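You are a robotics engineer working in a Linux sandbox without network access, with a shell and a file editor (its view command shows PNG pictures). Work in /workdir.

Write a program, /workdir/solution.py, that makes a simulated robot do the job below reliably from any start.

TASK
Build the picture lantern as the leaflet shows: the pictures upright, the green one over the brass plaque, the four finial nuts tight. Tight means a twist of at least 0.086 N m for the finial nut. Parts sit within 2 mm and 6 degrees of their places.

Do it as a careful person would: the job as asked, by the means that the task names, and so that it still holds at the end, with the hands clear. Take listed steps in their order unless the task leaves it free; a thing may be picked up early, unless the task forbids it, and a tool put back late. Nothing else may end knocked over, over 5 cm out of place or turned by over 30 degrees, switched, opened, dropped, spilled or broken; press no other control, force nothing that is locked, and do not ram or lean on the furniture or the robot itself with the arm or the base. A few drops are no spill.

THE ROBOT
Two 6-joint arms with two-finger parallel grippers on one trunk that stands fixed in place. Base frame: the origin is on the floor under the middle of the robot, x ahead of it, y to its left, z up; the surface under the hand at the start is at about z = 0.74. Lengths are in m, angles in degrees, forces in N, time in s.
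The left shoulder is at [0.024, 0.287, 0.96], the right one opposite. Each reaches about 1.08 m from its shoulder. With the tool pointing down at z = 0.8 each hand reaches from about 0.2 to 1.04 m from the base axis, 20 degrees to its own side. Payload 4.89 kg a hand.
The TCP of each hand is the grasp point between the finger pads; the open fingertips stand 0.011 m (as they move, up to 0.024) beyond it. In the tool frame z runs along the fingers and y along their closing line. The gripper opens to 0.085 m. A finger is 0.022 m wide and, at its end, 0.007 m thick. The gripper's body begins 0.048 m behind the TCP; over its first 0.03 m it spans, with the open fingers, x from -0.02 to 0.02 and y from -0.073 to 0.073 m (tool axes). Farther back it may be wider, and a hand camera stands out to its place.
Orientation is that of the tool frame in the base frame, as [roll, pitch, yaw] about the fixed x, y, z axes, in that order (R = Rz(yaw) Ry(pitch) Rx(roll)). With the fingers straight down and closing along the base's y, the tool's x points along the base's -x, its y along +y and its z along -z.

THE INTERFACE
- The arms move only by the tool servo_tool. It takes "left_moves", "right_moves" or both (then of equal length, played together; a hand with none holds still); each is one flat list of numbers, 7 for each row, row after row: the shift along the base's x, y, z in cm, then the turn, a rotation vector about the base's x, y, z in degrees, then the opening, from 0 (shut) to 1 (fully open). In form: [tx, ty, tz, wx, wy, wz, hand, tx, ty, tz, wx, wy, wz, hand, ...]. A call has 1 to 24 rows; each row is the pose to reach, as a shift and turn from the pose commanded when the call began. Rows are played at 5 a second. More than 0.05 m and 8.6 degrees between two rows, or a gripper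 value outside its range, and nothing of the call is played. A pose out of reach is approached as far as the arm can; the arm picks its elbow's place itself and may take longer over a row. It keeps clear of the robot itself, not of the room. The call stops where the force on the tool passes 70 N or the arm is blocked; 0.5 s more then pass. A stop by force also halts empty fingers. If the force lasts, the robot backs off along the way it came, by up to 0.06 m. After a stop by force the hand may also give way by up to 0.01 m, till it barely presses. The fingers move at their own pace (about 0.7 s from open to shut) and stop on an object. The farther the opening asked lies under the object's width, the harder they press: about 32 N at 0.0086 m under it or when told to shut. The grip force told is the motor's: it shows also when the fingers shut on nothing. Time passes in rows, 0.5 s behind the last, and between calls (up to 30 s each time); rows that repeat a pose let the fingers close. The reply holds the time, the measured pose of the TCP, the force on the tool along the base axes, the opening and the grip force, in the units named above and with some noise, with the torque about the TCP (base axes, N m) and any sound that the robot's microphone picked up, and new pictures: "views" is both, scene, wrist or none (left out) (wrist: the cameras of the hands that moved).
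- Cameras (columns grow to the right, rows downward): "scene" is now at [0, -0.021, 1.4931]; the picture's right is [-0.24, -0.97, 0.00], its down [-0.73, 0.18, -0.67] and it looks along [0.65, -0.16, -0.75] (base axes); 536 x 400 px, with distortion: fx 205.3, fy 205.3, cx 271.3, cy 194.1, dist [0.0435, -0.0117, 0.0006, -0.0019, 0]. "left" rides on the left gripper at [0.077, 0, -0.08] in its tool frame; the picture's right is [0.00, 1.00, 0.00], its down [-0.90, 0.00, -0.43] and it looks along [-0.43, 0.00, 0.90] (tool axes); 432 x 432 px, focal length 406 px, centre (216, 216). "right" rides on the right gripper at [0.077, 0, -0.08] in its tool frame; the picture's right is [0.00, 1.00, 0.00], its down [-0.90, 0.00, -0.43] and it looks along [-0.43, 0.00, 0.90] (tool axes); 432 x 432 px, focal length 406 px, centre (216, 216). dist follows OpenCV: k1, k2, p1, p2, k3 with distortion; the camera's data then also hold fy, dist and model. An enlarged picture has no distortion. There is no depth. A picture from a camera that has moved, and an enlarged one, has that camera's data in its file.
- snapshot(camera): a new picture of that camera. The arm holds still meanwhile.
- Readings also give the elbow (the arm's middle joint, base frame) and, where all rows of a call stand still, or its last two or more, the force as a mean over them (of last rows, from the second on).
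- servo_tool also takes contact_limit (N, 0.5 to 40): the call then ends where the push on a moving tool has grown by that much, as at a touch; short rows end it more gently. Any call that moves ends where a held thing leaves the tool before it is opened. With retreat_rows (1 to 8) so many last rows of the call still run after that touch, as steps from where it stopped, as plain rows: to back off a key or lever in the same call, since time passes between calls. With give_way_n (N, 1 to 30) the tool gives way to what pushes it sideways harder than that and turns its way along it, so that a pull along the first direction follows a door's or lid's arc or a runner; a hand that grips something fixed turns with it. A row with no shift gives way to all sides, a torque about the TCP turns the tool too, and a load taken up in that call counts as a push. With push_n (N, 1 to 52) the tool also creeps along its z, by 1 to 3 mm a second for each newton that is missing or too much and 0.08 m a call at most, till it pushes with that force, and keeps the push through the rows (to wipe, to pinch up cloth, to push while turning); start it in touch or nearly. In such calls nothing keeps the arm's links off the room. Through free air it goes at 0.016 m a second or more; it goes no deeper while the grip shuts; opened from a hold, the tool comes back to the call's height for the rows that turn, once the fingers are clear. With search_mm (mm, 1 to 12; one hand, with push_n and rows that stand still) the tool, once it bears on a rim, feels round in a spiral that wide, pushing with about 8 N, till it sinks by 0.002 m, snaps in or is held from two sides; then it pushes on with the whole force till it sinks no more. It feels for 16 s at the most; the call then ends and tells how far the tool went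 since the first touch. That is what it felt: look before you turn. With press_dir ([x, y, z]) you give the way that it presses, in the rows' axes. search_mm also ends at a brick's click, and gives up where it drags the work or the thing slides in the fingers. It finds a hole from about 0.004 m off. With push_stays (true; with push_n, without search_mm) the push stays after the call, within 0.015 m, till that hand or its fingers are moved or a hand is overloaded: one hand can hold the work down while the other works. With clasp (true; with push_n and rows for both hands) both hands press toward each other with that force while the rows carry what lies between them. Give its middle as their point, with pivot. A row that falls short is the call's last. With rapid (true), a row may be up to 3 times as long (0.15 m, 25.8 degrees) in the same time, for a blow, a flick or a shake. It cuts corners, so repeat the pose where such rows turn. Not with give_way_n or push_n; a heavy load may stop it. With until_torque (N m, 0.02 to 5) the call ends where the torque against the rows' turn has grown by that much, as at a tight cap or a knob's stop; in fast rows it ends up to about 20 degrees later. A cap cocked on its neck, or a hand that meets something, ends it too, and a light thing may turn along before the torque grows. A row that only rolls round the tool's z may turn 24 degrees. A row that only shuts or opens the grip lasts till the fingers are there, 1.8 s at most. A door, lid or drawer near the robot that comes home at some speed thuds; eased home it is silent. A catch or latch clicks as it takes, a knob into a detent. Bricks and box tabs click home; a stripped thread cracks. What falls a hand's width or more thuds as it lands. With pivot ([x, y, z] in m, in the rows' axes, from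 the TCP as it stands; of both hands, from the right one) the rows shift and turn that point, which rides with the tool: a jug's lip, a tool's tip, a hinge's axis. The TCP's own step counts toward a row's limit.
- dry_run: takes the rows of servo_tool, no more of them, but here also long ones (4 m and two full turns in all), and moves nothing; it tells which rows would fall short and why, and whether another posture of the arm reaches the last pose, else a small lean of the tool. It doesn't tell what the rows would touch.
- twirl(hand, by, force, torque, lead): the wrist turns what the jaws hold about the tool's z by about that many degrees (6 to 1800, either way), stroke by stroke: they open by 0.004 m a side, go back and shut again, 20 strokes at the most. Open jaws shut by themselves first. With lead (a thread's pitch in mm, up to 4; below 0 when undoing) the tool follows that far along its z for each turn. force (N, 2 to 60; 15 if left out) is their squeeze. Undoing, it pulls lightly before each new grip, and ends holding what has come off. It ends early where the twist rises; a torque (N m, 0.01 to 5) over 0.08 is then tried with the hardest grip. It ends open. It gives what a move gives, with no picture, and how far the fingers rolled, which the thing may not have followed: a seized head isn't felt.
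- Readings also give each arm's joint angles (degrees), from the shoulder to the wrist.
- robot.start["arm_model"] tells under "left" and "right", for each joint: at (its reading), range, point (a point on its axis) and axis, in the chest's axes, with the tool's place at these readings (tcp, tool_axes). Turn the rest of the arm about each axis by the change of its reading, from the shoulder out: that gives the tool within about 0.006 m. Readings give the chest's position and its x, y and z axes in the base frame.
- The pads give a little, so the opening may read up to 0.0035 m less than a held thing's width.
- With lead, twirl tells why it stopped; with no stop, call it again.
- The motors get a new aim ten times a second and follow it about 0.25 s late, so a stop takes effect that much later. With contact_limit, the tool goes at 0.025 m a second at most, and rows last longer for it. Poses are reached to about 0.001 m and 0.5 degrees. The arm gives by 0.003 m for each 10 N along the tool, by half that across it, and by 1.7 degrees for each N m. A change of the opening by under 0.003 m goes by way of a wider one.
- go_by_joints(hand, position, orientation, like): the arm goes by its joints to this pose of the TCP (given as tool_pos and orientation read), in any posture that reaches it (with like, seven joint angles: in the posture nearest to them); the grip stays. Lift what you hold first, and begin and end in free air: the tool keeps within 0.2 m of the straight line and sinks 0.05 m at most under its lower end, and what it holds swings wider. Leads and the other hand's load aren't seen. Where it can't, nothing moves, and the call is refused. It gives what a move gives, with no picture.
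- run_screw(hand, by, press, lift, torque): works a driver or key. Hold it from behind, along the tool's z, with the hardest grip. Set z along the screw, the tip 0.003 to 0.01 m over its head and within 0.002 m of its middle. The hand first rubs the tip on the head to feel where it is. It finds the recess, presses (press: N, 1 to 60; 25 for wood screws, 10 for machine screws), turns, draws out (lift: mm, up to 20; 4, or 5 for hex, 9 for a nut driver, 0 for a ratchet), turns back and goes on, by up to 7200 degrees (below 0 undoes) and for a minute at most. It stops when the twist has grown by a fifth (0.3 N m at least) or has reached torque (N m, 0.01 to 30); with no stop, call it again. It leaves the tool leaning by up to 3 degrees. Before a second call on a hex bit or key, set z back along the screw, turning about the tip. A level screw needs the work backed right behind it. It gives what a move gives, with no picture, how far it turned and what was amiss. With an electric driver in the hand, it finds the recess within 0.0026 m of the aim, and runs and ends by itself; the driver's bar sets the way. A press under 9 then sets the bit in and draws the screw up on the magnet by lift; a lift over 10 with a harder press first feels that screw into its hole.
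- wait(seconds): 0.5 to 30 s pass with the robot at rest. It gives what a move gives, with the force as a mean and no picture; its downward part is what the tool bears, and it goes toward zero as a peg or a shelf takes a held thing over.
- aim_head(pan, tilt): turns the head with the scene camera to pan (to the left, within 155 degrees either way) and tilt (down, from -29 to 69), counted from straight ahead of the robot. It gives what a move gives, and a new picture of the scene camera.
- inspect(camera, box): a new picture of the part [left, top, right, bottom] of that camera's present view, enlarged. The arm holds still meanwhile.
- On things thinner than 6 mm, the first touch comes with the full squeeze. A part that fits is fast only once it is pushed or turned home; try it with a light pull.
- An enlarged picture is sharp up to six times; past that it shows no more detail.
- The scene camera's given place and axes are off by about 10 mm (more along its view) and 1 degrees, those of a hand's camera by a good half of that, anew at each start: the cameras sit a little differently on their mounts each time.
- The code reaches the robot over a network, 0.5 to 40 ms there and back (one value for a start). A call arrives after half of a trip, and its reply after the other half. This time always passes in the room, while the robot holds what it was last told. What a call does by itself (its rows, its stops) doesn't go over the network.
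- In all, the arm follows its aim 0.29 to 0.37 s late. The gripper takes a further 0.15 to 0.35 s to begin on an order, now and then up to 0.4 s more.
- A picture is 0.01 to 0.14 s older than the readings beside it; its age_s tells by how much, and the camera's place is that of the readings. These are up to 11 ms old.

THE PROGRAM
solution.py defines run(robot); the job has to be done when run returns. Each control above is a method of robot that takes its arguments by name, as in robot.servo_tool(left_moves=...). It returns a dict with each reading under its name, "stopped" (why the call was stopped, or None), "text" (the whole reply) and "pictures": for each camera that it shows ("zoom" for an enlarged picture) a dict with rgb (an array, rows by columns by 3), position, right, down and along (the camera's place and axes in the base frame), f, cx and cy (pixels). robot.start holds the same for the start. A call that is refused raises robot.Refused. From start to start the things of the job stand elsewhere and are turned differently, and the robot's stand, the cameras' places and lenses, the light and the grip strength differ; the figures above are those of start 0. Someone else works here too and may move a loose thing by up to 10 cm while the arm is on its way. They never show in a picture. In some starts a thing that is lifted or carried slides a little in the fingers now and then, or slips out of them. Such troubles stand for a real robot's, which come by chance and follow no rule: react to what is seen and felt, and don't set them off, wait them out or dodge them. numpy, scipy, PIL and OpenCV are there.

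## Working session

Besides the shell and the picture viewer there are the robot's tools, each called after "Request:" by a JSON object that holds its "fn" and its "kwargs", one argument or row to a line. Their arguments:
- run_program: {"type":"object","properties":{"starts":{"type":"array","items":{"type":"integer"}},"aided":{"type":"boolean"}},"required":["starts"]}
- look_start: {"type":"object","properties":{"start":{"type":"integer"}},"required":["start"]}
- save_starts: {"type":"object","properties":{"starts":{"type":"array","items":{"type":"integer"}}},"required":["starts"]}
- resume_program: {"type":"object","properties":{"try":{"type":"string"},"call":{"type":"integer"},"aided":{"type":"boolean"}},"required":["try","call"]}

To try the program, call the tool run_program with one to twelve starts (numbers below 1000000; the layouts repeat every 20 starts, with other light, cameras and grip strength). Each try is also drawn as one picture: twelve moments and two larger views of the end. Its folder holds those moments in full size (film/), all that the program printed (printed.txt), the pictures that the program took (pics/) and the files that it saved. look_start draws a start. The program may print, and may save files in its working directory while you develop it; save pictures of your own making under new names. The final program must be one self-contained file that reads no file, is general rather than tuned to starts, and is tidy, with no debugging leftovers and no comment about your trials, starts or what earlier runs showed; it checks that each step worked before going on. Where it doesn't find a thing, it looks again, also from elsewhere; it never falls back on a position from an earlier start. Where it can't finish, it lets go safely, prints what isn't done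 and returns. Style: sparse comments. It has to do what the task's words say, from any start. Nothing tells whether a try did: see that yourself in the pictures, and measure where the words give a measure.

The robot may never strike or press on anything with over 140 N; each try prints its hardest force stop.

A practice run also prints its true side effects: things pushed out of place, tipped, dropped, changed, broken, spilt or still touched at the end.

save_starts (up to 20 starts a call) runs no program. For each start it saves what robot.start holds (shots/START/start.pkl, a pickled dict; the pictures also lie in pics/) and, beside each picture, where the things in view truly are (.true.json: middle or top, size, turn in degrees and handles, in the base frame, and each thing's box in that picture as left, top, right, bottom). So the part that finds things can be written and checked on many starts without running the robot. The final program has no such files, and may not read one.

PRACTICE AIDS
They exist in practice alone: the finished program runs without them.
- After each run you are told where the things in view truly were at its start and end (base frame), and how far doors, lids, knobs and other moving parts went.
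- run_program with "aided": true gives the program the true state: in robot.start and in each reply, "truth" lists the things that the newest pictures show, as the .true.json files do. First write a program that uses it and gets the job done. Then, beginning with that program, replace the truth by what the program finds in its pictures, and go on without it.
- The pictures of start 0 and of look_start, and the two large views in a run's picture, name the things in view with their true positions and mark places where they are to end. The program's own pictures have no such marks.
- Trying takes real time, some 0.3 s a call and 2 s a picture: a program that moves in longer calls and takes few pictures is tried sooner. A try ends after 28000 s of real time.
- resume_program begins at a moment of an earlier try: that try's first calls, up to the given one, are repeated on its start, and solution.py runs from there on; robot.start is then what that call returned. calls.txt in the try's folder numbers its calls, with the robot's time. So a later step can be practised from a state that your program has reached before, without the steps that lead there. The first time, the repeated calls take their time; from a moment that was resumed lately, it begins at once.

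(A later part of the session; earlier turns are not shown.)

View /workdir/runs/018_start109/film.png

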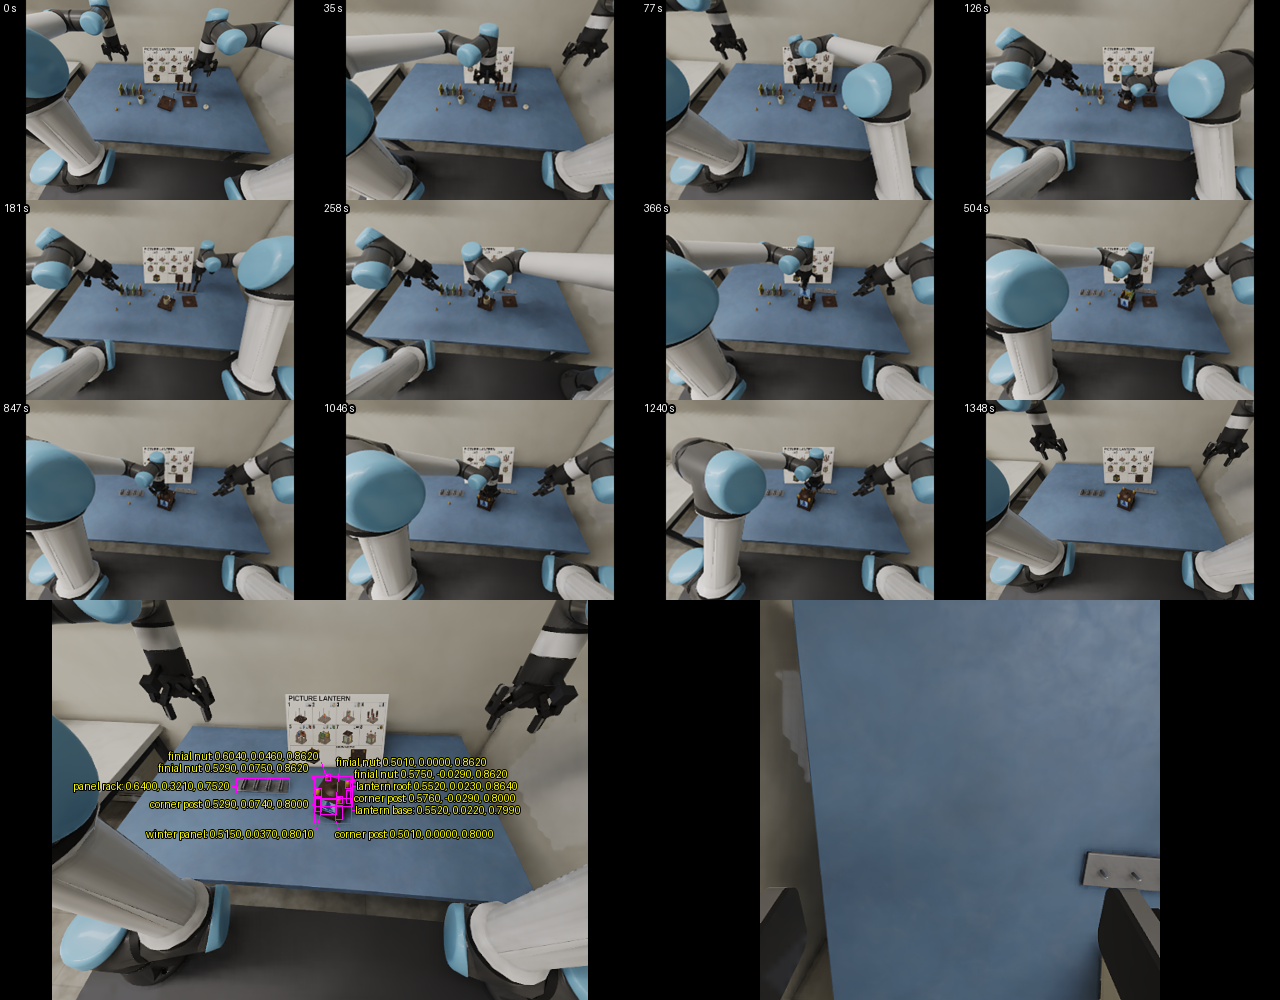

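```bash
cd /workdir && ls && ls runs | tail -8 && wc -l dev/*.py && cat dev/p5_job.py
```

```text
dev
pics
runs
shots
solution.py
start0
tmp
017_start106
017_start107
017_start108
017_start109
018_start102
018_start103
018_start104
018_start109
    14 dev/build.py
    57 dev/devtools.py
    38 dev/lib.py
    44 dev/meas.py
    91 dev/measure1.py
    42 dev/measure2.py
    65 dev/measure3.py
    38 dev/measure4.py
    28 dev/measure5.py
    39 dev/mlib.py
   263 dev/p1_geom.py
   215 dev/p2_view.py
   172 dev/p3_find.py
   132 dev/p4_arm.py
   529 dev/p5_job.py
    11 dev/sheet.py
    22 dev/t1.py
    21 dev/x1.py
   189 dev/x2.py
  2010 total


# ---------------------------------------------------------------- the job

# Width between the fingers, TCP above the part's foot and height at which it meets the lantern (mm);
# the turn after which it looks the same (degrees, 0 if round); how exactly it has to be aimed (mm).
Kind = namedtuple('Kind', 'width grip entry period aim')
KINDS = {
    'light': Kind(37.8, 29, DECK, 0, 0.4),
    'tube': Kind(46, 56, WELL_FLOOR + 17.2, 0, 0.5),
    'post': Kind(17.9, 84, ROD_TOP, 90, 0.35),
    'panel': Kind(PANEL_THICKNESS, 87, EAVES, 180, 0.2),
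    'roof': Kind(18, 41, ROD_TOP, 90, 0.35),
    'nut': Kind(17.8, 27, ROD_TOP, 0, 0.35),
}

# The leaflet's steps, in the frame of the base, whose plaque faces -y.
STEPS = [
    [Thing('light', 'white', shift(z=WELL_FLOOR * MM))],
    [Thing('tube', 'cream', shift(z=DECK * MM))],
    [Thing('post', 'brown', shift(*rod * MM, POCKET_FLOOR * MM)) for rod in RODS],
    *[[Thing('panel', colour, turn('z', side) @ shift(0, -40 * MM, DECK * MM))]
      for colour, side in (('blue', -90), ('orange', 180), ('yellow', 90), ('green', 0))],
    [Thing('roof', 'brown', shift(z=EAVES * MM))],
    [Thing('nut', 'brass', shift(*rod * MM, ROOF_TOP * MM)) for rod in RODS],
]
PLAQUE = np.array([[x, y, z] for x in np.linspace(-18, 18, 13) for y, z in ((-58, 8), (-58, 12), (-58, 14), (-57, 15))]) * MM
TABLE = 0.74
TOURS = [((0.46, 0.40, -10), (0.46, 0.13, -10), (0.66, 0.15, -20), (0.68, 0.42, -20)),
         ((0.36, 0.50, -20), (0.36, 0.20, -20), (0.56, 0.06, 0), (0.60, 0.30, 0), (0.64, 0.56, -10))]
CALIBRATION_VIEWS = ((0, 0, 0.34), (-45, 20, 0.42), (-85, 0, 0.28), (-40, -20, 0.24), (40, -20, 0.24), (85, 0, 0.28), (45, 20, 0.42))

Plan = namedtuple('Plan', 'cost arm part goal hold seat')


class Lost(Exception):
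    """A thing is not where it was thought to be."""


def around(shape, T, margin):
    corners = apply(T, shape.corners)
    return np.vstack([corners + step * margin for step in np.vstack([np.eye(3), -np.eye(3)])])


def hand_of(arm, body=False):
    return [(finger_shape(arm.width / MM), arm.tool)] + [(HAND_BODY, arm.tool)] * body


def clearance(tool, opening, points):
    local = apply(inv(tool), points)
    local = local[np.hypot(local[:, 0], local[:, 1]) < 0.13]
    return min(shape.distance(local).min() for shape in (finger_shape(opening), HAND_BODY)) if len(local) else 0.05


class Job:
    def __init__(self, robot):
        self.robot = robot
        self.arms = left, right = Arm(robot, 'left'), Arm(robot, 'right')
        left.other, right.other = right, left
        self.table = TABLE
        self.base = None
        self.things = []
        self.built = []

    def wanted(self):
        return [goal for step in STEPS for goal in step if goal not in self.built]

    def lantern(self):
        """The base and what is built on it, as one shape."""
        shape = Shape().add(SHAPES['base'], np.eye(4))
        for goal in self.built:
            shape.add(goal.shape, goal.T)
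        return shape

    def surroundings(self, skip=None):
        return [(thing.shape, thing.T) for thing in self.things if thing is not skip]

    def obstacles(self, skip=None):
        solids = self.surroundings(skip) + [(SHAPES['base'], self.base)] + [(goal.shape, self.base @ goal.T) for goal in self.built]
        return np.vstack([apply(T, shape.frame) for shape, T in solids])

    # ------------------------------------------------------------ getting about

    def cruising_height(self):
        return self.table + (0.162 if any(goal.kind == 'roof' for goal in self.built) else 0.137)

    def travel(self, arm, target, hang=0.024, **options):
        """Up, across and down, so that what hangs below the TCP passes over everything."""
        leaflet = [apply(thing.T, thing.shape.frame) for thing in self.things if thing.kind == 'leaflet']
        corners = []
        if np.linalg.norm((arm.aim - target)[:2, 3]) > 0.004 or gap(arm.aim, target)[1] > 3:
            for z in self.cruising_height() + hang + np.array([0, 0.05, 0.1, 0.15]):
                ends = [shift(z=max(z - T[2, 3], 0)) @ T for T in (arm.aim, target)]
                corners = [end for end, T in zip(ends, (arm.aim, target)) if z > T[2, 3] + 0.002]
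                sweep = [shift(z=-down) @ T for T in between(*ends, np.linspace(0.1, 0.9, 9)) for down in (0, hang - 0.024)]
                if all(clearance(T, 60, points) > 0.02 for points in leaflet for T in sweep):
                    break
        done = arm.go(*corners, target, **options)
        if not done or gap(target, arm.tool)[0] > 0.003: log('!! travel', arm.name, done, fmt(inv(target) @ arm.tool))  #dbg
        return done

    def post(self, arm, x, y, lean):
        """Brings the camera to a place high over the table."""
        tool = pointing((0, 0, 0), 0, lean)
        arm.opening = FULL_OPENING
        self.travel(arm, pose((x, arm.side * y, self.table + 0.5) - (tool @ CAMERA)[:3, 3]) @ tool, 0.15)

    def park(self, arm):
        self.post(arm, *TOURS[0][0])

    def watch(self, arm):
        place = looking(apply(self.base, (0, 0, 0.1)), 0.47, -arm.side * 62, 30)
        if gap(arm.aim, place)[0] > 0.02:
            arm.opening = FULL_OPENING
            self.travel(arm, place)

    def settle(self, arm, target, tip, tolerance, across=None):
        """The arm moves in steps of a millimetre, so the approach is repeated until the tip arrives well."""
        goal = apply(target, tip)
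        arm.anchor(target)
        misses = []  #dbg
        for _ in range(14):
            miss = goal - apply(arm.tool, tip)
            off = np.linalg.norm(miss[:2])
            misses.append(round(float(off * 1000), 2))  #dbg
            if (off if across is None else max(abs(miss @ across), off / 3)) < tolerance:
                break
            place = pose(arm.tool[:3, 3] + miss, target[:3, :3])
            arm.play([pose(np.full(3, k * MM)) @ place for k in (1, 2, 1, 0, 0)], give_way_n=8)
        log('   settle', misses, 'miss', miss * 1000, 'angle', round(gap(target, arm.tool)[1], 2))

    def lower(self, arm, z, step):
        """Lets the hand down to that height; False at a touch."""
        if z > arm.aim[2, 3] - 0.0005:
            return True
        return arm.play(path(arm.aim, shift(z=z - arm.aim[2, 3]) @ arm.aim, step, ease=False), contact_limit=6, give_way_n=2)

    def rise(self, arm, height):
        arm.play(path(arm.aim, shift(z=height) @ arm.aim, 0.006, ease=False), give_way_n=3)

    # ------------------------------------------------------------ finding out where things are

    def tour(self, stops):
        views = []
        for arm in sorted(self.arms, key=lambda arm: arm.side * arm.tool[1, 3]):
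            self.park(arm)
        for arm in self.arms:
            for stop in stops:
                self.post(arm, *stop)
                views.append(arm.look())
                keep('survey', views[-1])
            self.park(arm)
        return views

    def find_lantern(self, survey):
        shape = self.lantern()
        guesses = survey.guesses(SHAPES['base'].filling[:80], ring_round(shape), 'any' if self.built else 'brown', 4)
        turns = (0, 90, 180, 270) if len(self.built) > 2 else (0,)
        fits = [survey.confirm(shape, T @ turn('z', k), 'any', freedom(8, 8, 0.5, 0, 0, 8)) for T in guesses for k in turns]
        if self.base is not None:
            fits.append(survey.confirm(shape, self.base, 'any', freedom(3, 3, 0.5, 0, 0, 2)))
        fit = max(fits, key=lambda fit: fit.score, default=Fit(None, 0, 0))
        log('find lantern', [round(float(f.score), 2) for f in fits])
        if fit.score < 0.4:
            return False
        yaw = yaw_of(fit.T) if self.base is None else yaw_of(self.base) + wrap(yaw_of(fit.T) - yaw_of(self.base), 90)
        self.base = standing((*fit.T[:2, 3], self.table), yaw)
        self.face_plaque(survey.views)
        survey.take(shape, self.base)
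        return True

    def face_plaque(self, views):
        """Turns the base's frame so that the plaque is on its -y side; False if the views leave that open."""
        sides, lantern = [self.base @ turn('z', k) for k in (0, 90, 180, 270)], [(self.lantern(), self.base)]
        hits, seen = np.zeros((2, 4))
        for view in views:
            masks = colours(view)
            brass = (masks['brass'] | masks['yellow']).astype(np.float32)
            for k, side in enumerate(sides):
                points = apply(side, PLAQUE)
                points = points[in_sight(view, points, lantern + [(view.fingers, view.tool)], 0)]
                if len(points):
                    hits[k], seen[k] = hits[k] + view.sample(view.project(points), brass).sum(), seen[k] + len(points)
        shares = hits / (seen + 10)
        log('plaque', shares, seen)
        if shares.max() < 0.15 + 2 * np.sort(shares)[-2]:
            return False
        self.base = sides[np.argmax(shares)]
        return True

    def calibrate(self, arm):
        """Finds how the hand's camera sits on its mount, from views of the base; gives those views."""
        shape = SHAPES['base']
        marks = np.array([[*rod, z] for rod in RODS for z in (DECK, ROD_TOP)]) * MM
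        views, sightings = [], []
        for yaw, lean, distance in CALIBRATION_VIEWS:
            places = [looking(apply(self.base, (0, 0, 0.055)), distance, yaw, lean + more) for more in (0, 10, 20, 30, 40)]
            self.travel(arm, next((T for T in places if arm.spare_reach(T) > 0.01), places[-1]))
            view = arm.look(around(shape, self.base, 0.015))
            view.blind = view.footprint(view.fingers, view.tool, 4)
            fit = search([view], shape, self.base, freedom(16, 16, 10, 1, 1, 3))
            keep('calib', view, items=[('base', fit.T)]); log('calib', arm.name, yaw, round(fit.score, 2), fit.count)
            if fit.score > 0.5:
                views.append(view)
                sightings.append(view.project(apply(fit.T, marks)))
        self.park(arm)
        if len(views) < 5:
            raise Lost('the base')

        def misses(x):
            for view in views:
                view.mount = arm.mount @ twist(x[:6])
            seen = [view.project(apply(self.base @ twist(x[6:]), marks)) - pixels for view, pixels in zip(views, sightings)]
            return np.r_[np.ravel(seen), x[9:11] * 2000]

        x = least_squares(misses, np.zeros(12), loss='soft_l1', x_scale=0.01).x
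        misses(x)
        fit = refine(views, shape, self.base @ twist(x[6:]), freedom(5, 5, 5, 0.1, 0.1, 2), reaches=(3, 2, 2, 2), calibrate=True)
        log('mount', arm.name, fmt(views[0].mount), 'base', fmt(fit.T), round(fit.score, 2))
        if fit.score < 0.55:
            raise Lost('the base')
        arm.mount, self.table = views[0].mount, fit.T[2, 3]
        self.base = standing(fit.T[:3, 3], yaw_of(fit.T))
        return views

    def get_ready(self):
        views = []
        for stops in TOURS * 2:
            views = views[-10:] + self.tour(stops)
            survey = Survey(views, self.table)
            self.things = survey.find_leaflet()
            try:
                if self.find_lantern(survey):
                    close, bases = [], []
                    for arm in self.arms:
                        close.append(self.calibrate(arm))
                        bases.append(self.base)
                    if gap(*bases)[0] < 0.003:
                        self.base = standing(np.mean(bases, 0)[:3, 3], yaw_of(self.base))
                        self.table = self.base[2, 3]
                        for arm, own in zip(self.arms, close):
                            refine(own, SHAPES['base'], self.base, freedom(0, 0, 0, 0, 0, 0.1), calibrate=True)
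                            arm.mount = own[0].mount
                        if self.face_plaque(sum(close, [])):
                            return self.take_stock(views)
            except Lost:
                views = []
        raise Trouble('the base and its plaque were not found')

    def take_stock(self, views):
        for view in views:
            view.mount = view.arm.mount
        survey = Survey(views, self.table)
        wanted = [goal.kind for goal in self.wanted()]
        things = survey.find_leaflet()
        if not self.find_lantern(survey):
            survey.take(self.lantern(), self.base)
        things += survey.find('roof', 'brown', wanted.count('roof'))
        things += survey.find_holder('rack') + survey.find_holder('board')
        for kind, colour in (('tube', 'cream'), ('light', 'white'), ('nut', 'brass')):
            things += survey.find(kind, colour, wanted.count(kind))
        self.things = things
        report_stock(self)  #dbg

    def look_for(self, goal):
        """Looks round, from more places if need be, until a part for that goal is known."""
        views = []
        for stops in TOURS:
            views += self.tour(stops)
            self.take_stock(views)
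            if any(str(thing) == str(goal) for thing in self.things):
                return
        raise Trouble(f'no {goal} was found')

    # ------------------------------------------------------------ fetching a part

    def plans(self, part, goal):
        """The ways to take the part to that goal."""
        kind = KINDS[part.kind]
        obstacles = self.obstacles(part)
        upright = standing(part.T[:3, 3], yaw_of(part.T))
        for yaw in range(0, 360, kind.period or 30):
            for lean in (0, 14) if part.kind in ('post', 'panel') else (0,):
                hold = pointing((0, 0, (kind.grip - 15) * MM), yaw, lean) @ shift(z=-0.015)
                grasp = upright @ hold
                if abs(heading(grasp)) > 125:
                    continue
                room = clearance(grasp, kind.width + 14, obstacles)
                for spin in range(0, 360, kind.period or 90):
                    seat = goal.T @ turn('z', spin - (0 if kind.period else yaw))
                    home = self.base @ seat @ hold
                    if abs(heading(home)) > 125:
                        continue
                    snug = min(room, 2 * clearance(home, kind.width + 10, obstacles))
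                    high = [shift(z=self.cruising_height() - T[2, 3]) @ T @ hold for T in (upright, self.base @ seat)]
                    for arm in self.arms:
                        spare = min(arm.spare_reach(T) for T in high)
                        cost = (max(0, 0.012 - snug) * 500 + max(0, 0.025 - spare) * 300 + lean / 10
                                + (abs(heading(grasp)) + 2 * abs(heading(home))) / 200
                                + max(0, arm.side * (self.base - part.T)[1, 3]) * 8)
                        if snug > 0.001 and spare > -0.005:
                            yield Plan(cost, arm, part, goal, hold, seat)

    def choose(self, goals):
        """The cheapest plan for the goal that is hardest to serve."""
        parts = [thing for thing in self.things if str(thing) == str(goals[0])]
        best = [min((plan for part in parts for plan in self.plans(part, goal)), key=lambda plan: plan.cost, default=None) for goal in goals]
        return max(filter(None, best), key=lambda plan: plan.cost, default=None)

    def spot(self, arm, part, slack):
        """The part's pose as the hand's own camera sees it."""
        view = arm.look(around(part.shape, part.T, slack * MM + 0.004))
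        lean = {'panel': (2.5, 0), 'post': (1, 1)}.get(part.kind, (0, 0))
        free = freedom(slack, slack, 0.2, *lean, slack * 0.6 * bool(KINDS[part.kind].period))
        fit = search([view], part.shape, part.T, free, self.surroundings(part) + hand_of(arm))
        keep('spot ' + part.kind, view, items=[(part.kind, fit.T)], others=self.surroundings(part) + hand_of(arm)); log('   spot', part, fmt(inv(part.T) @ fit.T), round(fit.score, 2), fit.count)
        if fit.score < 0.45:
            raise Lost(part)
        return fit.T

    def holds(self, arm, part):
        return 0.5 < arm.width / MM / KINDS[part.kind].width and arm.width / MM < KINDS[part.kind].width + 3

    def fetch(self, plan):
        """Takes the part up; gives its pose in the tool's frame."""
        arm, part, kind = plan.arm, plan.part, KINDS[plan.part.kind]
        self.watch(arm.other)
        if np.linalg.norm((arm.other.tool - part.T)[:2, 3]) < 0.25:
            self.park(arm.other)
        arm.opening = (kind.width + 14) * MM
        top = part.shape.corners[:, 2].max()
        self.travel(arm, shift(z=max(0.07, 0.13 - kind.grip * MM)) @ part.T @ plan.hold)
        part.T = self.spot(arm, part, 7)
        grasp = part.T @ plan.hold
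        above = shift(z=top + 0.03 - kind.grip * MM) @ grasp
        if not self.travel(arm, above, contact_limit=6):
            raise Lost(part)
        self.settle(arm, above, np.zeros(3), 0.0006)
        if not arm.play(path(arm.aim, grasp, 0.005, ease=False) + [grasp], contact_limit=6, give_way_n=8):
            raise Lost(part)
        self.spot(arm, part, 1.5)
        arm.grip(0)
        log('   gripped', arm.width, arm.force, fmt(inv(grasp) @ arm.tool))
        held = inv(arm.tool) @ part.T
        self.things.remove(part)
        if self.holds(arm, part):
            self.rise(arm, 0.03)
        if not self.holds(arm, part):
            raise Lost(part)
        return held

    # ------------------------------------------------------------ fitting a part

    def sight_lantern(self, arm, views, hiding):
        """The base's pose for the arm's own view; the other view is shifted to agree with it."""
        lantern = self.lantern()
        built = [(goal.shape, self.base @ goal.T) for goal in self.built]
        fits = []
        for view in views:
            others = hiding + hand_of(arm, view.arm is not arm)
            fit = search([view], lantern, self.base, freedom(4, 4, 0.5, 0.1, 0.1, 2), others)
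            built = [(goal.shape, fit.T @ goal.T) for goal in self.built]
            fine = refine([view], SHAPES['base'], fit.T, freedom(0.3, 0.3, 0.2, 0.03, 0.03, 0.3), others + built)
            fits.append(Fit(fine.T, fit.score, fit.count))
            log('   base by', view.arm.name, fmt(inv(self.base) @ fit.T), round(fit.score, 2), fit.count, 'fine', fmt(inv(fit.T) @ fine.T), round(fine.score, 2), fine.count)
        own, other = (fit.score > 0.4 and fit.count > 60 for fit in fits)
        if not (own or other):
            return None
        base = fits[0 if own else 1].T
        if own and other:
            views[1].reported = base @ inv(fits[1].T) @ views[1].reported
        self.base = standing((*base[:2, 3], self.table), yaw_of(base))
        return base

    def sight(self, arm, part, held):
        """The poses of the base and of the part in the hand, from both hands' cameras."""
        T = arm.tool @ held
        points = np.vstack([around(SHAPES['base'], self.base, 0.004), around(part.shape, T, 0.004)])
        views = [arm.look(points), arm.other.look(points)]
        T = views[0].tool @ held
        base = self.sight_lantern(arm, views, [(part.shape, T)])
        if base is None:
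            return None, held
        others = [(self.lantern(), base)] + hand_of(arm)
        spin = 8 if part.kind == 'roof' else 1.5
        for free in (freedom(2.5, 0.7, 3, 1, 4, spin), freedom(10, 0.7, 12, 1, 18, spin)):
            fit = search(views, part.shape, T, free, others, frame=views[0].tool @ shift(z=0.012))
            log('   held change', fmt(inv(T) @ fit.T), round(fit.score, 2), fit.count)
            if fit.score > 0.55:
                break
        for view in views: keep('sight ' + part.kind, view, items=[(part.kind, fit.T), ('base', base)], others=others)  #dbg
        return base, (inv(views[0].tool) @ fit.T if fit.score > 0.4 else held)

    def follow_lantern(self, arm, part, held):
        """Finds the lantern again while one hand is full."""
        self.travel(arm, shift(z=0.05) @ arm.aim)
        views = [arm.look(), arm.other.look()]
        for stop in TOURS[0] + TOURS[1]:
            survey = Survey(views, self.table)
            survey.take(part.shape, arm.tool @ held)
            if self.find_lantern(survey):
                return
            self.post(arm.other, *stop)
            views.append(arm.other.look())
        raise Trouble('the base was not found again')

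    def wiggle(self, arm):
        square = [(1, 0), (1, 1), (0, 1), (-1, 1), (-1, 0), (-1, -1), (0, -1), (1, -1), (1, 0), (0, 0), (0, 0)]
        arm.play([shift(x * MM, y * MM) @ arm.aim for x, y in square], push_n=2, press_dir=[0, 0, -1])
        arm.aim = arm.tool

    def insert(self, arm, part, held, seat):
        """Lowers the part to its seat; gives how far above that it stays."""
        kind = KINDS[part.kind]
        home = seat @ inv(held)
        floor, lift = home[2, 3], self.table + kind.entry * MM - seat[2, 3]
        start = shift(z=lift + 0.005) @ home
        if arm.aim[2, 3] > start[2, 3] + 0.03 and not arm.go(shift(z=0.005) @ start, contact_limit=6):
            return arm.tool[2, 3] - floor
        self.settle(arm, start, held[:3, 3], kind.aim * MM, seat[:3, 1] if part.kind == 'panel' else None)
        for _ in range(4):
            for height, step in ((lift - 0.005, 0.001), (0.009, 0.003), (-0.005, 0.001)):
                if not self.lower(arm, floor + height, step):
                    break
            stuck = arm.tool[2, 3] - floor
            log('   touch', fmt(inv(seat) @ arm.tool @ held), arm.force)
            if part.kind == 'nut' or stuck < 0.001 and part.kind != 'post':
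                break
            self.wiggle(arm)
            log('   wiggled', fmt(inv(seat) @ arm.tool @ held), arm.force)
            if arm.tool[2, 3] - floor > stuck - 0.0008 or arm.tool[2, 3] - floor < 0.001:
                break
        return arm.tool[2, 3] - floor

    def let_go(self, arm, width):
        arm.grip((width + 10) * MM)
        self.rise(arm, 0.03)

    def check(self, arm, goal):
        """The part's pose in the base's frame, if it is seen near its seat."""
        self.travel(arm, looking(apply(self.base, (0, 0, 0.09)), 0.3, heading(arm.aim), 15))
        points = np.vstack([around(SHAPES['base'], self.base, 0.004), around(goal.shape, self.base @ goal.T, 0.01)])
        views = [arm.look(points), arm.other.look(points)]
        base = self.sight_lantern(arm, views, [(goal.shape, self.base @ goal.T)])
        if base is None:
            return None
        others = [(self.lantern(), base)] + hand_of(arm)
        fit = search(views, goal.shape, base @ goal.T @ shift(z=0.002), freedom(1.5, 1.5, 4, 1, 1, 2), others)
        for view in views: keep('check ' + goal.kind, view, items=[(goal.kind, fit.T)], others=others)  #dbg
        log('   placed', fmt(inv(base @ goal.T) @ fit.T), round(fit.score, 2), fit.count)
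        return inv(base) @ fit.T if fit.score > 0.4 else None

    def screw(self, arm, goal):
        for _ in range(7):
            reply = arm.call('twirl', hand=arm.name, by=1800, force=15, torque=0.12, lead=0.8)
            arm.aim = arm.tool
            log('   twirl', fmt(inv(self.base @ goal.T) @ arm.tool), arm.force, arm.torque, reply['time_s'])
            keep('twirl', arm.other.look(around(goal.shape, self.base @ goal.T, 0.015)))
            if reply['stopped']:
                break
        arm.opening = arm.width

    def fit_in(self, plan, held):
        arm, part, kind = plan.arm, plan.part, KINDS[plan.part.kind]
        for _ in range(5):
            self.watch(arm.other)
            hover = shift(z=self.cruising_height() - (self.base @ plan.seat)[2, 3]) @ self.base @ plan.seat @ inv(held)
            self.travel(arm, hover, kind.grip * MM)
            if not self.holds(arm, part):
                raise Lost(part)
            base, held = self.sight(arm, part, held)
            if base is None:
                self.follow_lantern(arm, part, held)
                continue
            seat = plan.seat
            if not kind.period:
                seat = seat @ turn('z', yaw_of(arm.tool @ held) - yaw_of(base @ seat))
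            high = self.insert(arm, part, held, base @ seat)
            if not self.holds(arm, part):
                raise Lost(part)
            if part.kind == 'nut':
                self.screw(arm, plan.goal)
                return self.let_go(arm, kind.width)
            if high < 0.003:
                return self.let_go(arm, kind.width)
            self.rise(arm, max(0.005, self.table + kind.entry * MM + 0.005 - (arm.tool @ held)[2, 3]))
        raise Trouble(f'the {part} does not go into its place')

    def build(self):
        self.get_ready()
        save(self, 'ready')  #dbg
        for step in STEPS:
            setbacks = 0
            while goals := [goal for goal in step if goal not in self.built]:
                plan = self.choose(goals)
                try:
                    if plan is None:
                        raise Lost(goals[0])
                    log('PLAN', plan.part, plan.arm.name, 'cost %.2f' % plan.cost, 'headings %.0f %.0f' % (heading(plan.part.T @ plan.hold), heading(self.base @ plan.seat @ plan.hold)), 'lean %.0f' % (180 - tilt_of(plan.hold)), 'call', self.robot.n, self.robot.last['time_s'])
                    self.fit_in(plan, self.fetch(plan))
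                    self.check(plan.arm, plan.goal)
                    self.built.append(plan.goal)
                    save(self, 'built%d' % len(self.built))  #dbg
                except Lost as lost:
                    log('!! LOST', lost, 'call', self.robot.n); report_truth(self)
                    setbacks += 1
                    if setbacks > 6:
                        raise Trouble(f'the {goals[0]} could not be fetched') from None
                    if plan:
                        self.let_go(plan.arm, KINDS[plan.part.kind].width)
                    self.look_for(goals[0])

    def withdraw(self):
        for arm in sorted(self.arms, key=lambda arm: arm.side * arm.tool[1, 3]):
            self.park(arm)


def run(robot):
    robot = Spy(robot)  #dbg
    job = Job(robot)
    resume(job)  #dbg
    try:
        job.build()
    except Trouble as trouble:
        print(f'Stopped: {trouble}.')
    job.withdraw()
    report_truth(job)  #dbg
    if job.wanted():
        print('Not done:', ', '.join(map(str, job.wanted())))
```

```bash
cd /workdir && cat dev/p4_arm.py && cat dev/devtools.py && cat dev/build.py
```

```text
# ---------------------------------------------------------------- one arm

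CAMERA = pose((0.077, 0, -0.08), Rotation.from_euler('xyz', [-25.5, 0, 90], degrees=True).as_matrix())
FOCAL_LENGTH, PICTURE = 406, 432
DOWN = turn('y', 180)
FULL_OPENING = 0.085
METRES_PER_DEGREE = 0.005
ARM_LENGTH, WRIST_ASIDE, WRIST_AHEAD, WRIST_LENGTH = 0.816, 0.131, 0.1, 0.242


class Trouble(Exception):
    pass


def pointing(position, yaw, lean=0.0):
    """A tool pose with the fingers down, leaning ahead by lean; at yaw 0 the camera is on the robot's side."""
    return standing(position, yaw) @ turn('y', -lean) @ DOWN


def looking(point, distance, yaw, lean=0.0):
    return pointing(point, yaw, lean) @ pose(-CAMERA[:3, 3] - distance * CAMERA[:3, 2])


def heading(tool):
    return np.degrees(np.arctan2(-tool[0, 1], tool[1, 1]))


def between(A, B, fractions):
    """Tool poses on the way from A to B; the wrist never turns by way of the back."""
    yaw_a, yaw_b = heading(A), heading(B)
    lean_a, lean_b = (pose(rotation=(turn('z', -yaw) @ T)[:3, :3]) for yaw, T in ((yaw_a, A), (yaw_b, B)))
    swing = untwist(inv(lean_a) @ lean_b)
    return [standing(A[:3, 3] + f * (B - A)[:3, 3], yaw_a + f * (yaw_b - yaw_a)) @ lean_a @ twist(f * swing) for f in fractions]


def path(A, B, step=0.04, ease=True):
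    """Rows from A to B; easing out lets the arm arrive without a left-over error."""
    distance, angle = gap(A, B)
    length = max(distance, (angle + abs(heading(B) - heading(A)) - abs(wrap(heading(B) - heading(A)))) * METRES_PER_DEGREE * 1.1,
                 abs(heading(B) - heading(A)) * METRES_PER_DEGREE, 1e-6)
    tail = [left for left in (0.024, 0.009, 0.003, 0.001) if ease and left < min(0.7 * length, step)]
    main = length - (tail[0] if tail else 0)
    marks = np.r_[np.linspace(0, main, int(np.ceil(main / step)) + 1)[1:], length - np.array(tail[1:] + [0] * bool(tail))]
    return between(A, B, marks / length)


class Arm:
    def __init__(self, robot, name):
        self.robot, self.name = robot, name
        self.side = 1 if name == 'left' else -1
        self.shoulder = np.add(robot.start['chest position'], robot.start['arm_model'][name]['point'][0])
        self.other = None
        self.mount = np.eye(4)
        self.read(robot.start)
        self.aim = self.tool
        self.opening = min(self.width, FULL_OPENING)

    def read(self, reply):
        def reading(key):
            return np.array(reply[f'{self.name}_{key}'], float)

        self.tool = pose(reading('tool_pos'), Rotation.from_euler('xyz', reading('orientation'), degrees=True).as_matrix())
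        self.width = float(reading('grip_width'))
        self.force = reading('mean force' if f'{self.name}_mean force' in reply else 'force')
        self.torque = reading('ft_torque')
        self.joints = reading('joint angles').tolist()

    def call(self, control, **arguments):
        reply = getattr(self.robot, control)(**arguments)
        self.read(reply)
        self.other.read(reply)
        return reply

    def rows(self, poses):
        shifts = [100 * (T - self.aim)[:3, 3] for T in poses]
        turns = [Rotation.from_matrix((T @ inv(self.aim))[:3, :3]).as_rotvec(degrees=True) for T in poses]
        return {f'{self.name}_moves': np.c_[shifts, turns, np.full(len(poses), self.opening / FULL_OPENING)].ravel().tolist()}

    def play(self, poses, **options):
        """Moves through the poses; False if something stopped the arm."""
        while poses:
            count = 1
            while count < min(24, len(poses)) and gap(self.aim, poses[count])[1] < 120:
                count += 1
            batch, poses = poses[:count], poses[count:]
            reply = self.call('servo_tool', **self.rows(batch), **options)
            astray = gap(batch[-1], self.tool)[0] > 0.003
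            self.aim = self.tool if reply['stopped'] or astray else batch[-1]
            if reply['stopped']:
                return False
        return True

    def go(self, *targets, step=0.04, **options):
        corners = [self.aim, *targets]
        rows = [T for a, b in zip(corners, corners[1:]) for T in path(a, b, step, ease=b is targets[-1])]
        return self.play(rows + rows[-1:], **options)

    def spare_reach(self, tool):
        wrist = apply(tool, (0, 0, -WRIST_LENGTH)) - self.shoulder
        pan = np.arctan2(wrist[1], wrist[0]) + self.side * np.arcsin(WRIST_ASIDE / max(np.hypot(*wrist[:2]), WRIST_ASIDE))
        plane = np.array([[np.cos(pan), np.sin(pan), 0], UP])
        out, up = unit(plane @ tool[:3, 2])
        return ARM_LENGTH - np.linalg.norm(plane @ wrist - WRIST_AHEAD * np.array([-up, out]))

    def anchor(self, target):
        """A short move that leaves no doubt about the commanded pose."""
        angles = Rotation.from_matrix(target[:3, :3]).as_euler('xyz', degrees=True)
        self.call('go_by_joints', hand=self.name, position=target[:3, 3].tolist(), orientation=angles.tolist(), like=self.joints)
        self.aim = target

    def grip(self, opening):
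        self.opening = float(np.clip(opening, 0, FULL_OPENING))
        self.play([self.aim] * 3)

    def view(self, picture):
        view = View(picture, self.mount)
        view.tool = pose(self.tool[:3, 3], view.reported[:3, :3] @ CAMERA[:3, :3].T)
        view.reported = view.tool @ CAMERA
        view.fingers, view.arm = finger_shape(self.width / MM), self
        return view

    def look(self, points=None):
        """A picture, enlarged round the points if any are given."""
        if points is None:
            return self.view(self.robot.snapshot(camera=self.name)['pictures'][self.name])
        local = apply(inv(self.tool @ CAMERA @ self.mount), points)
        pixels = np.clip(FOCAL_LENGTH * local[:, :2] / local[:, 2:] + PICTURE / 2, 0, PICTURE)
        side = int(np.clip(np.ptp(pixels, axis=0).max() + 8, PICTURE / 6, PICTURE))
        left, top = np.clip((pixels.min(0) + pixels.max(0) - side) / 2, 0, PICTURE - side).astype(int).tolist()
        return self.view(self.robot.inspect(camera=self.name, box=[left, top, left + side, top + side])['pictures']['zoom'])


import pickle, base64, builtins, time, re
np.set_printoptions(precision=3, suppress=True, linewidth=200)
_log = open('log.txt', 'w')
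def log(*a):
    builtins.print(*a, file=_log, flush=True)
def print(*a):
    log(*a); builtins.print(*a)
class Spy:
    """Counts calls and keeps the truth."""
    def __init__(self, robot, n=0):
        self._r = robot; self.start = robot.start; self.Refused = robot.Refused; self.n = n; self.last = robot.start
        self.truth = robot.start.get('truth'); self.verbose = False
    def __getattr__(self, name):
        f = getattr(self._r, name)
        def g(**k):
            self.n += 1
            try: r = f(**k)
            except self.Refused as e:
                log('!! REFUSED', self.n, name, e); raise
            if 'time_s' in r: self.last = r
            if r.get('truth'): self.truth = r['truth']
            extra = r.get('text', '').split('head pan')[-1].split('\n')[1:]
            extra = [e for e in extra if e.strip() and 'joints allow' not in e and 'truth' not in e[:8]]
            if extra and name not in ('inspect', 'snapshot'): log('   [%d] %s: %s' % (self.n, name, ' | '.join(extra).replace('the force on the tool changed by as much as was asked; the commanded pose now lies on the row\'s line, as far along as the tool got', 'touch')[:600]))
            return r
        return g
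TRUE = {'lantern base':'base','battery tea light':'light','diffuser tube':'tube','corner post':'post','lantern roof':'roof','finial nut':'nut','peg board':'board','panel rack':'rack','summer panel':'yellow panel','winter panel':'blue panel','spring panel':'green panel','autumn panel':'orange panel'}
def true_pose(t):
    T = standing((t['centre'][0], t['centre'][1], t['foot_top_z'][0]), t['yaw'])
    return T @ shift(y=0.001) if t['name'] == 'lantern base' else T
_views = open('views.pkl', 'wb')
def keep(tag, view, **k):
    k['others'] = [(o.solids, T) for o, T in k.get('others', ())]
    pickle.dump(dict(tag=tag, rgb=view.rgb.astype(np.uint8), f=view.f, centre=view.centre, reported=view.reported, mount=view.mount, tool=view.tool, arm=view.arm.name, width=view.arm.width, n=view.arm.robot.n, **k), _views); _views.flush()
def fmt(T):
    return '%s mm %s deg' % (np.round(T[:3, 3] * 1000, 2), np.round(Rotation.from_matrix(T[:3, :3]).as_euler('xyz', degrees=True), 2))
def report_stock(job):
    log('STOCK', len(job.things), 'base', fmt(job.base), '; '.join('%s %.2f %s%s' % (t, t.score, np.round(t.T[:2, 3], 3), ' tilt %.0f' % tilt_of(t.T) if tilt_of(t.T) > 5 else '') for t in job.things))
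def report_truth(job):
    if job.robot.start.get('truth') is None: return
    job.robot.snapshot(camera='scene')
    log('TRUTH', '; '.join('%s %s y%.0f t%.0f' % (TRUE.get(t['name'], t['name']), t['centre'], t['yaw'], t['tilt']) for t in job.robot.truth))
GOALS = [g for step in STEPS for g in step]
def save(job, tag):
    pickle.dump(dict(n=job.robot.n, base=job.base, table=job.table, mounts=[a.mount for a in job.arms], openings=[a.opening for a in job.arms],
                     built=[GOALS.index(g) for g in job.built], things=[(t.kind, t.colour, t.T, t.score) for t in job.things]), open('state_%s.pkl' % tag, 'wb'))
    log('== saved', tag, 'at call', job.robot.n, 'time', job.robot.last['time_s'])
def resume(job):
    if STATE is None: return
    s = pickle.loads(base64.b64decode(STATE))
    job.robot.n, job.base, job.table, job.built = s['n'], s['base'], s['table'], [GOALS[i] for i in s['built']]
    for a, m, o in zip(job.arms, s['mounts'], s['openings']): a.mount, a.opening = m, o
    job.things = []
    for kind, colour, T, score in s['things']: job.things.append(Thing(kind, colour, T)); job.things[-1].score = score
    job.get_ready = lambda: None
import sys,glob,base64,re
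# usage: build.py final | build.py dev [experiment.py] [state.pkl]
src=''.join(open(f).read() for f in sorted(glob.glob('/workdir/dev/p[0-9]_*.py')))
if sys.argv[1]=='final':
    src=''.join(l for l in src.splitlines(True) if '#dbg' not in l and not re.match(r'\s*(log|keep)\(',l))
else:
    src+=open('/workdir/dev/devtools.py').read()
    state=[a for a in sys.argv[2:] if a.endswith('.pkl')]
    src+='\nSTATE=%r\n'%(base64.b64encode(open(state[0],'rb').read()) if state else None)
    for a in sys.argv[2:]:
        if a.endswith('.py'): src+=open(a).read()
compile(src,'solution.py','exec')
open('/workdir/solution.py','w').write(src)
print(len(src.splitlines()),'lines')
```

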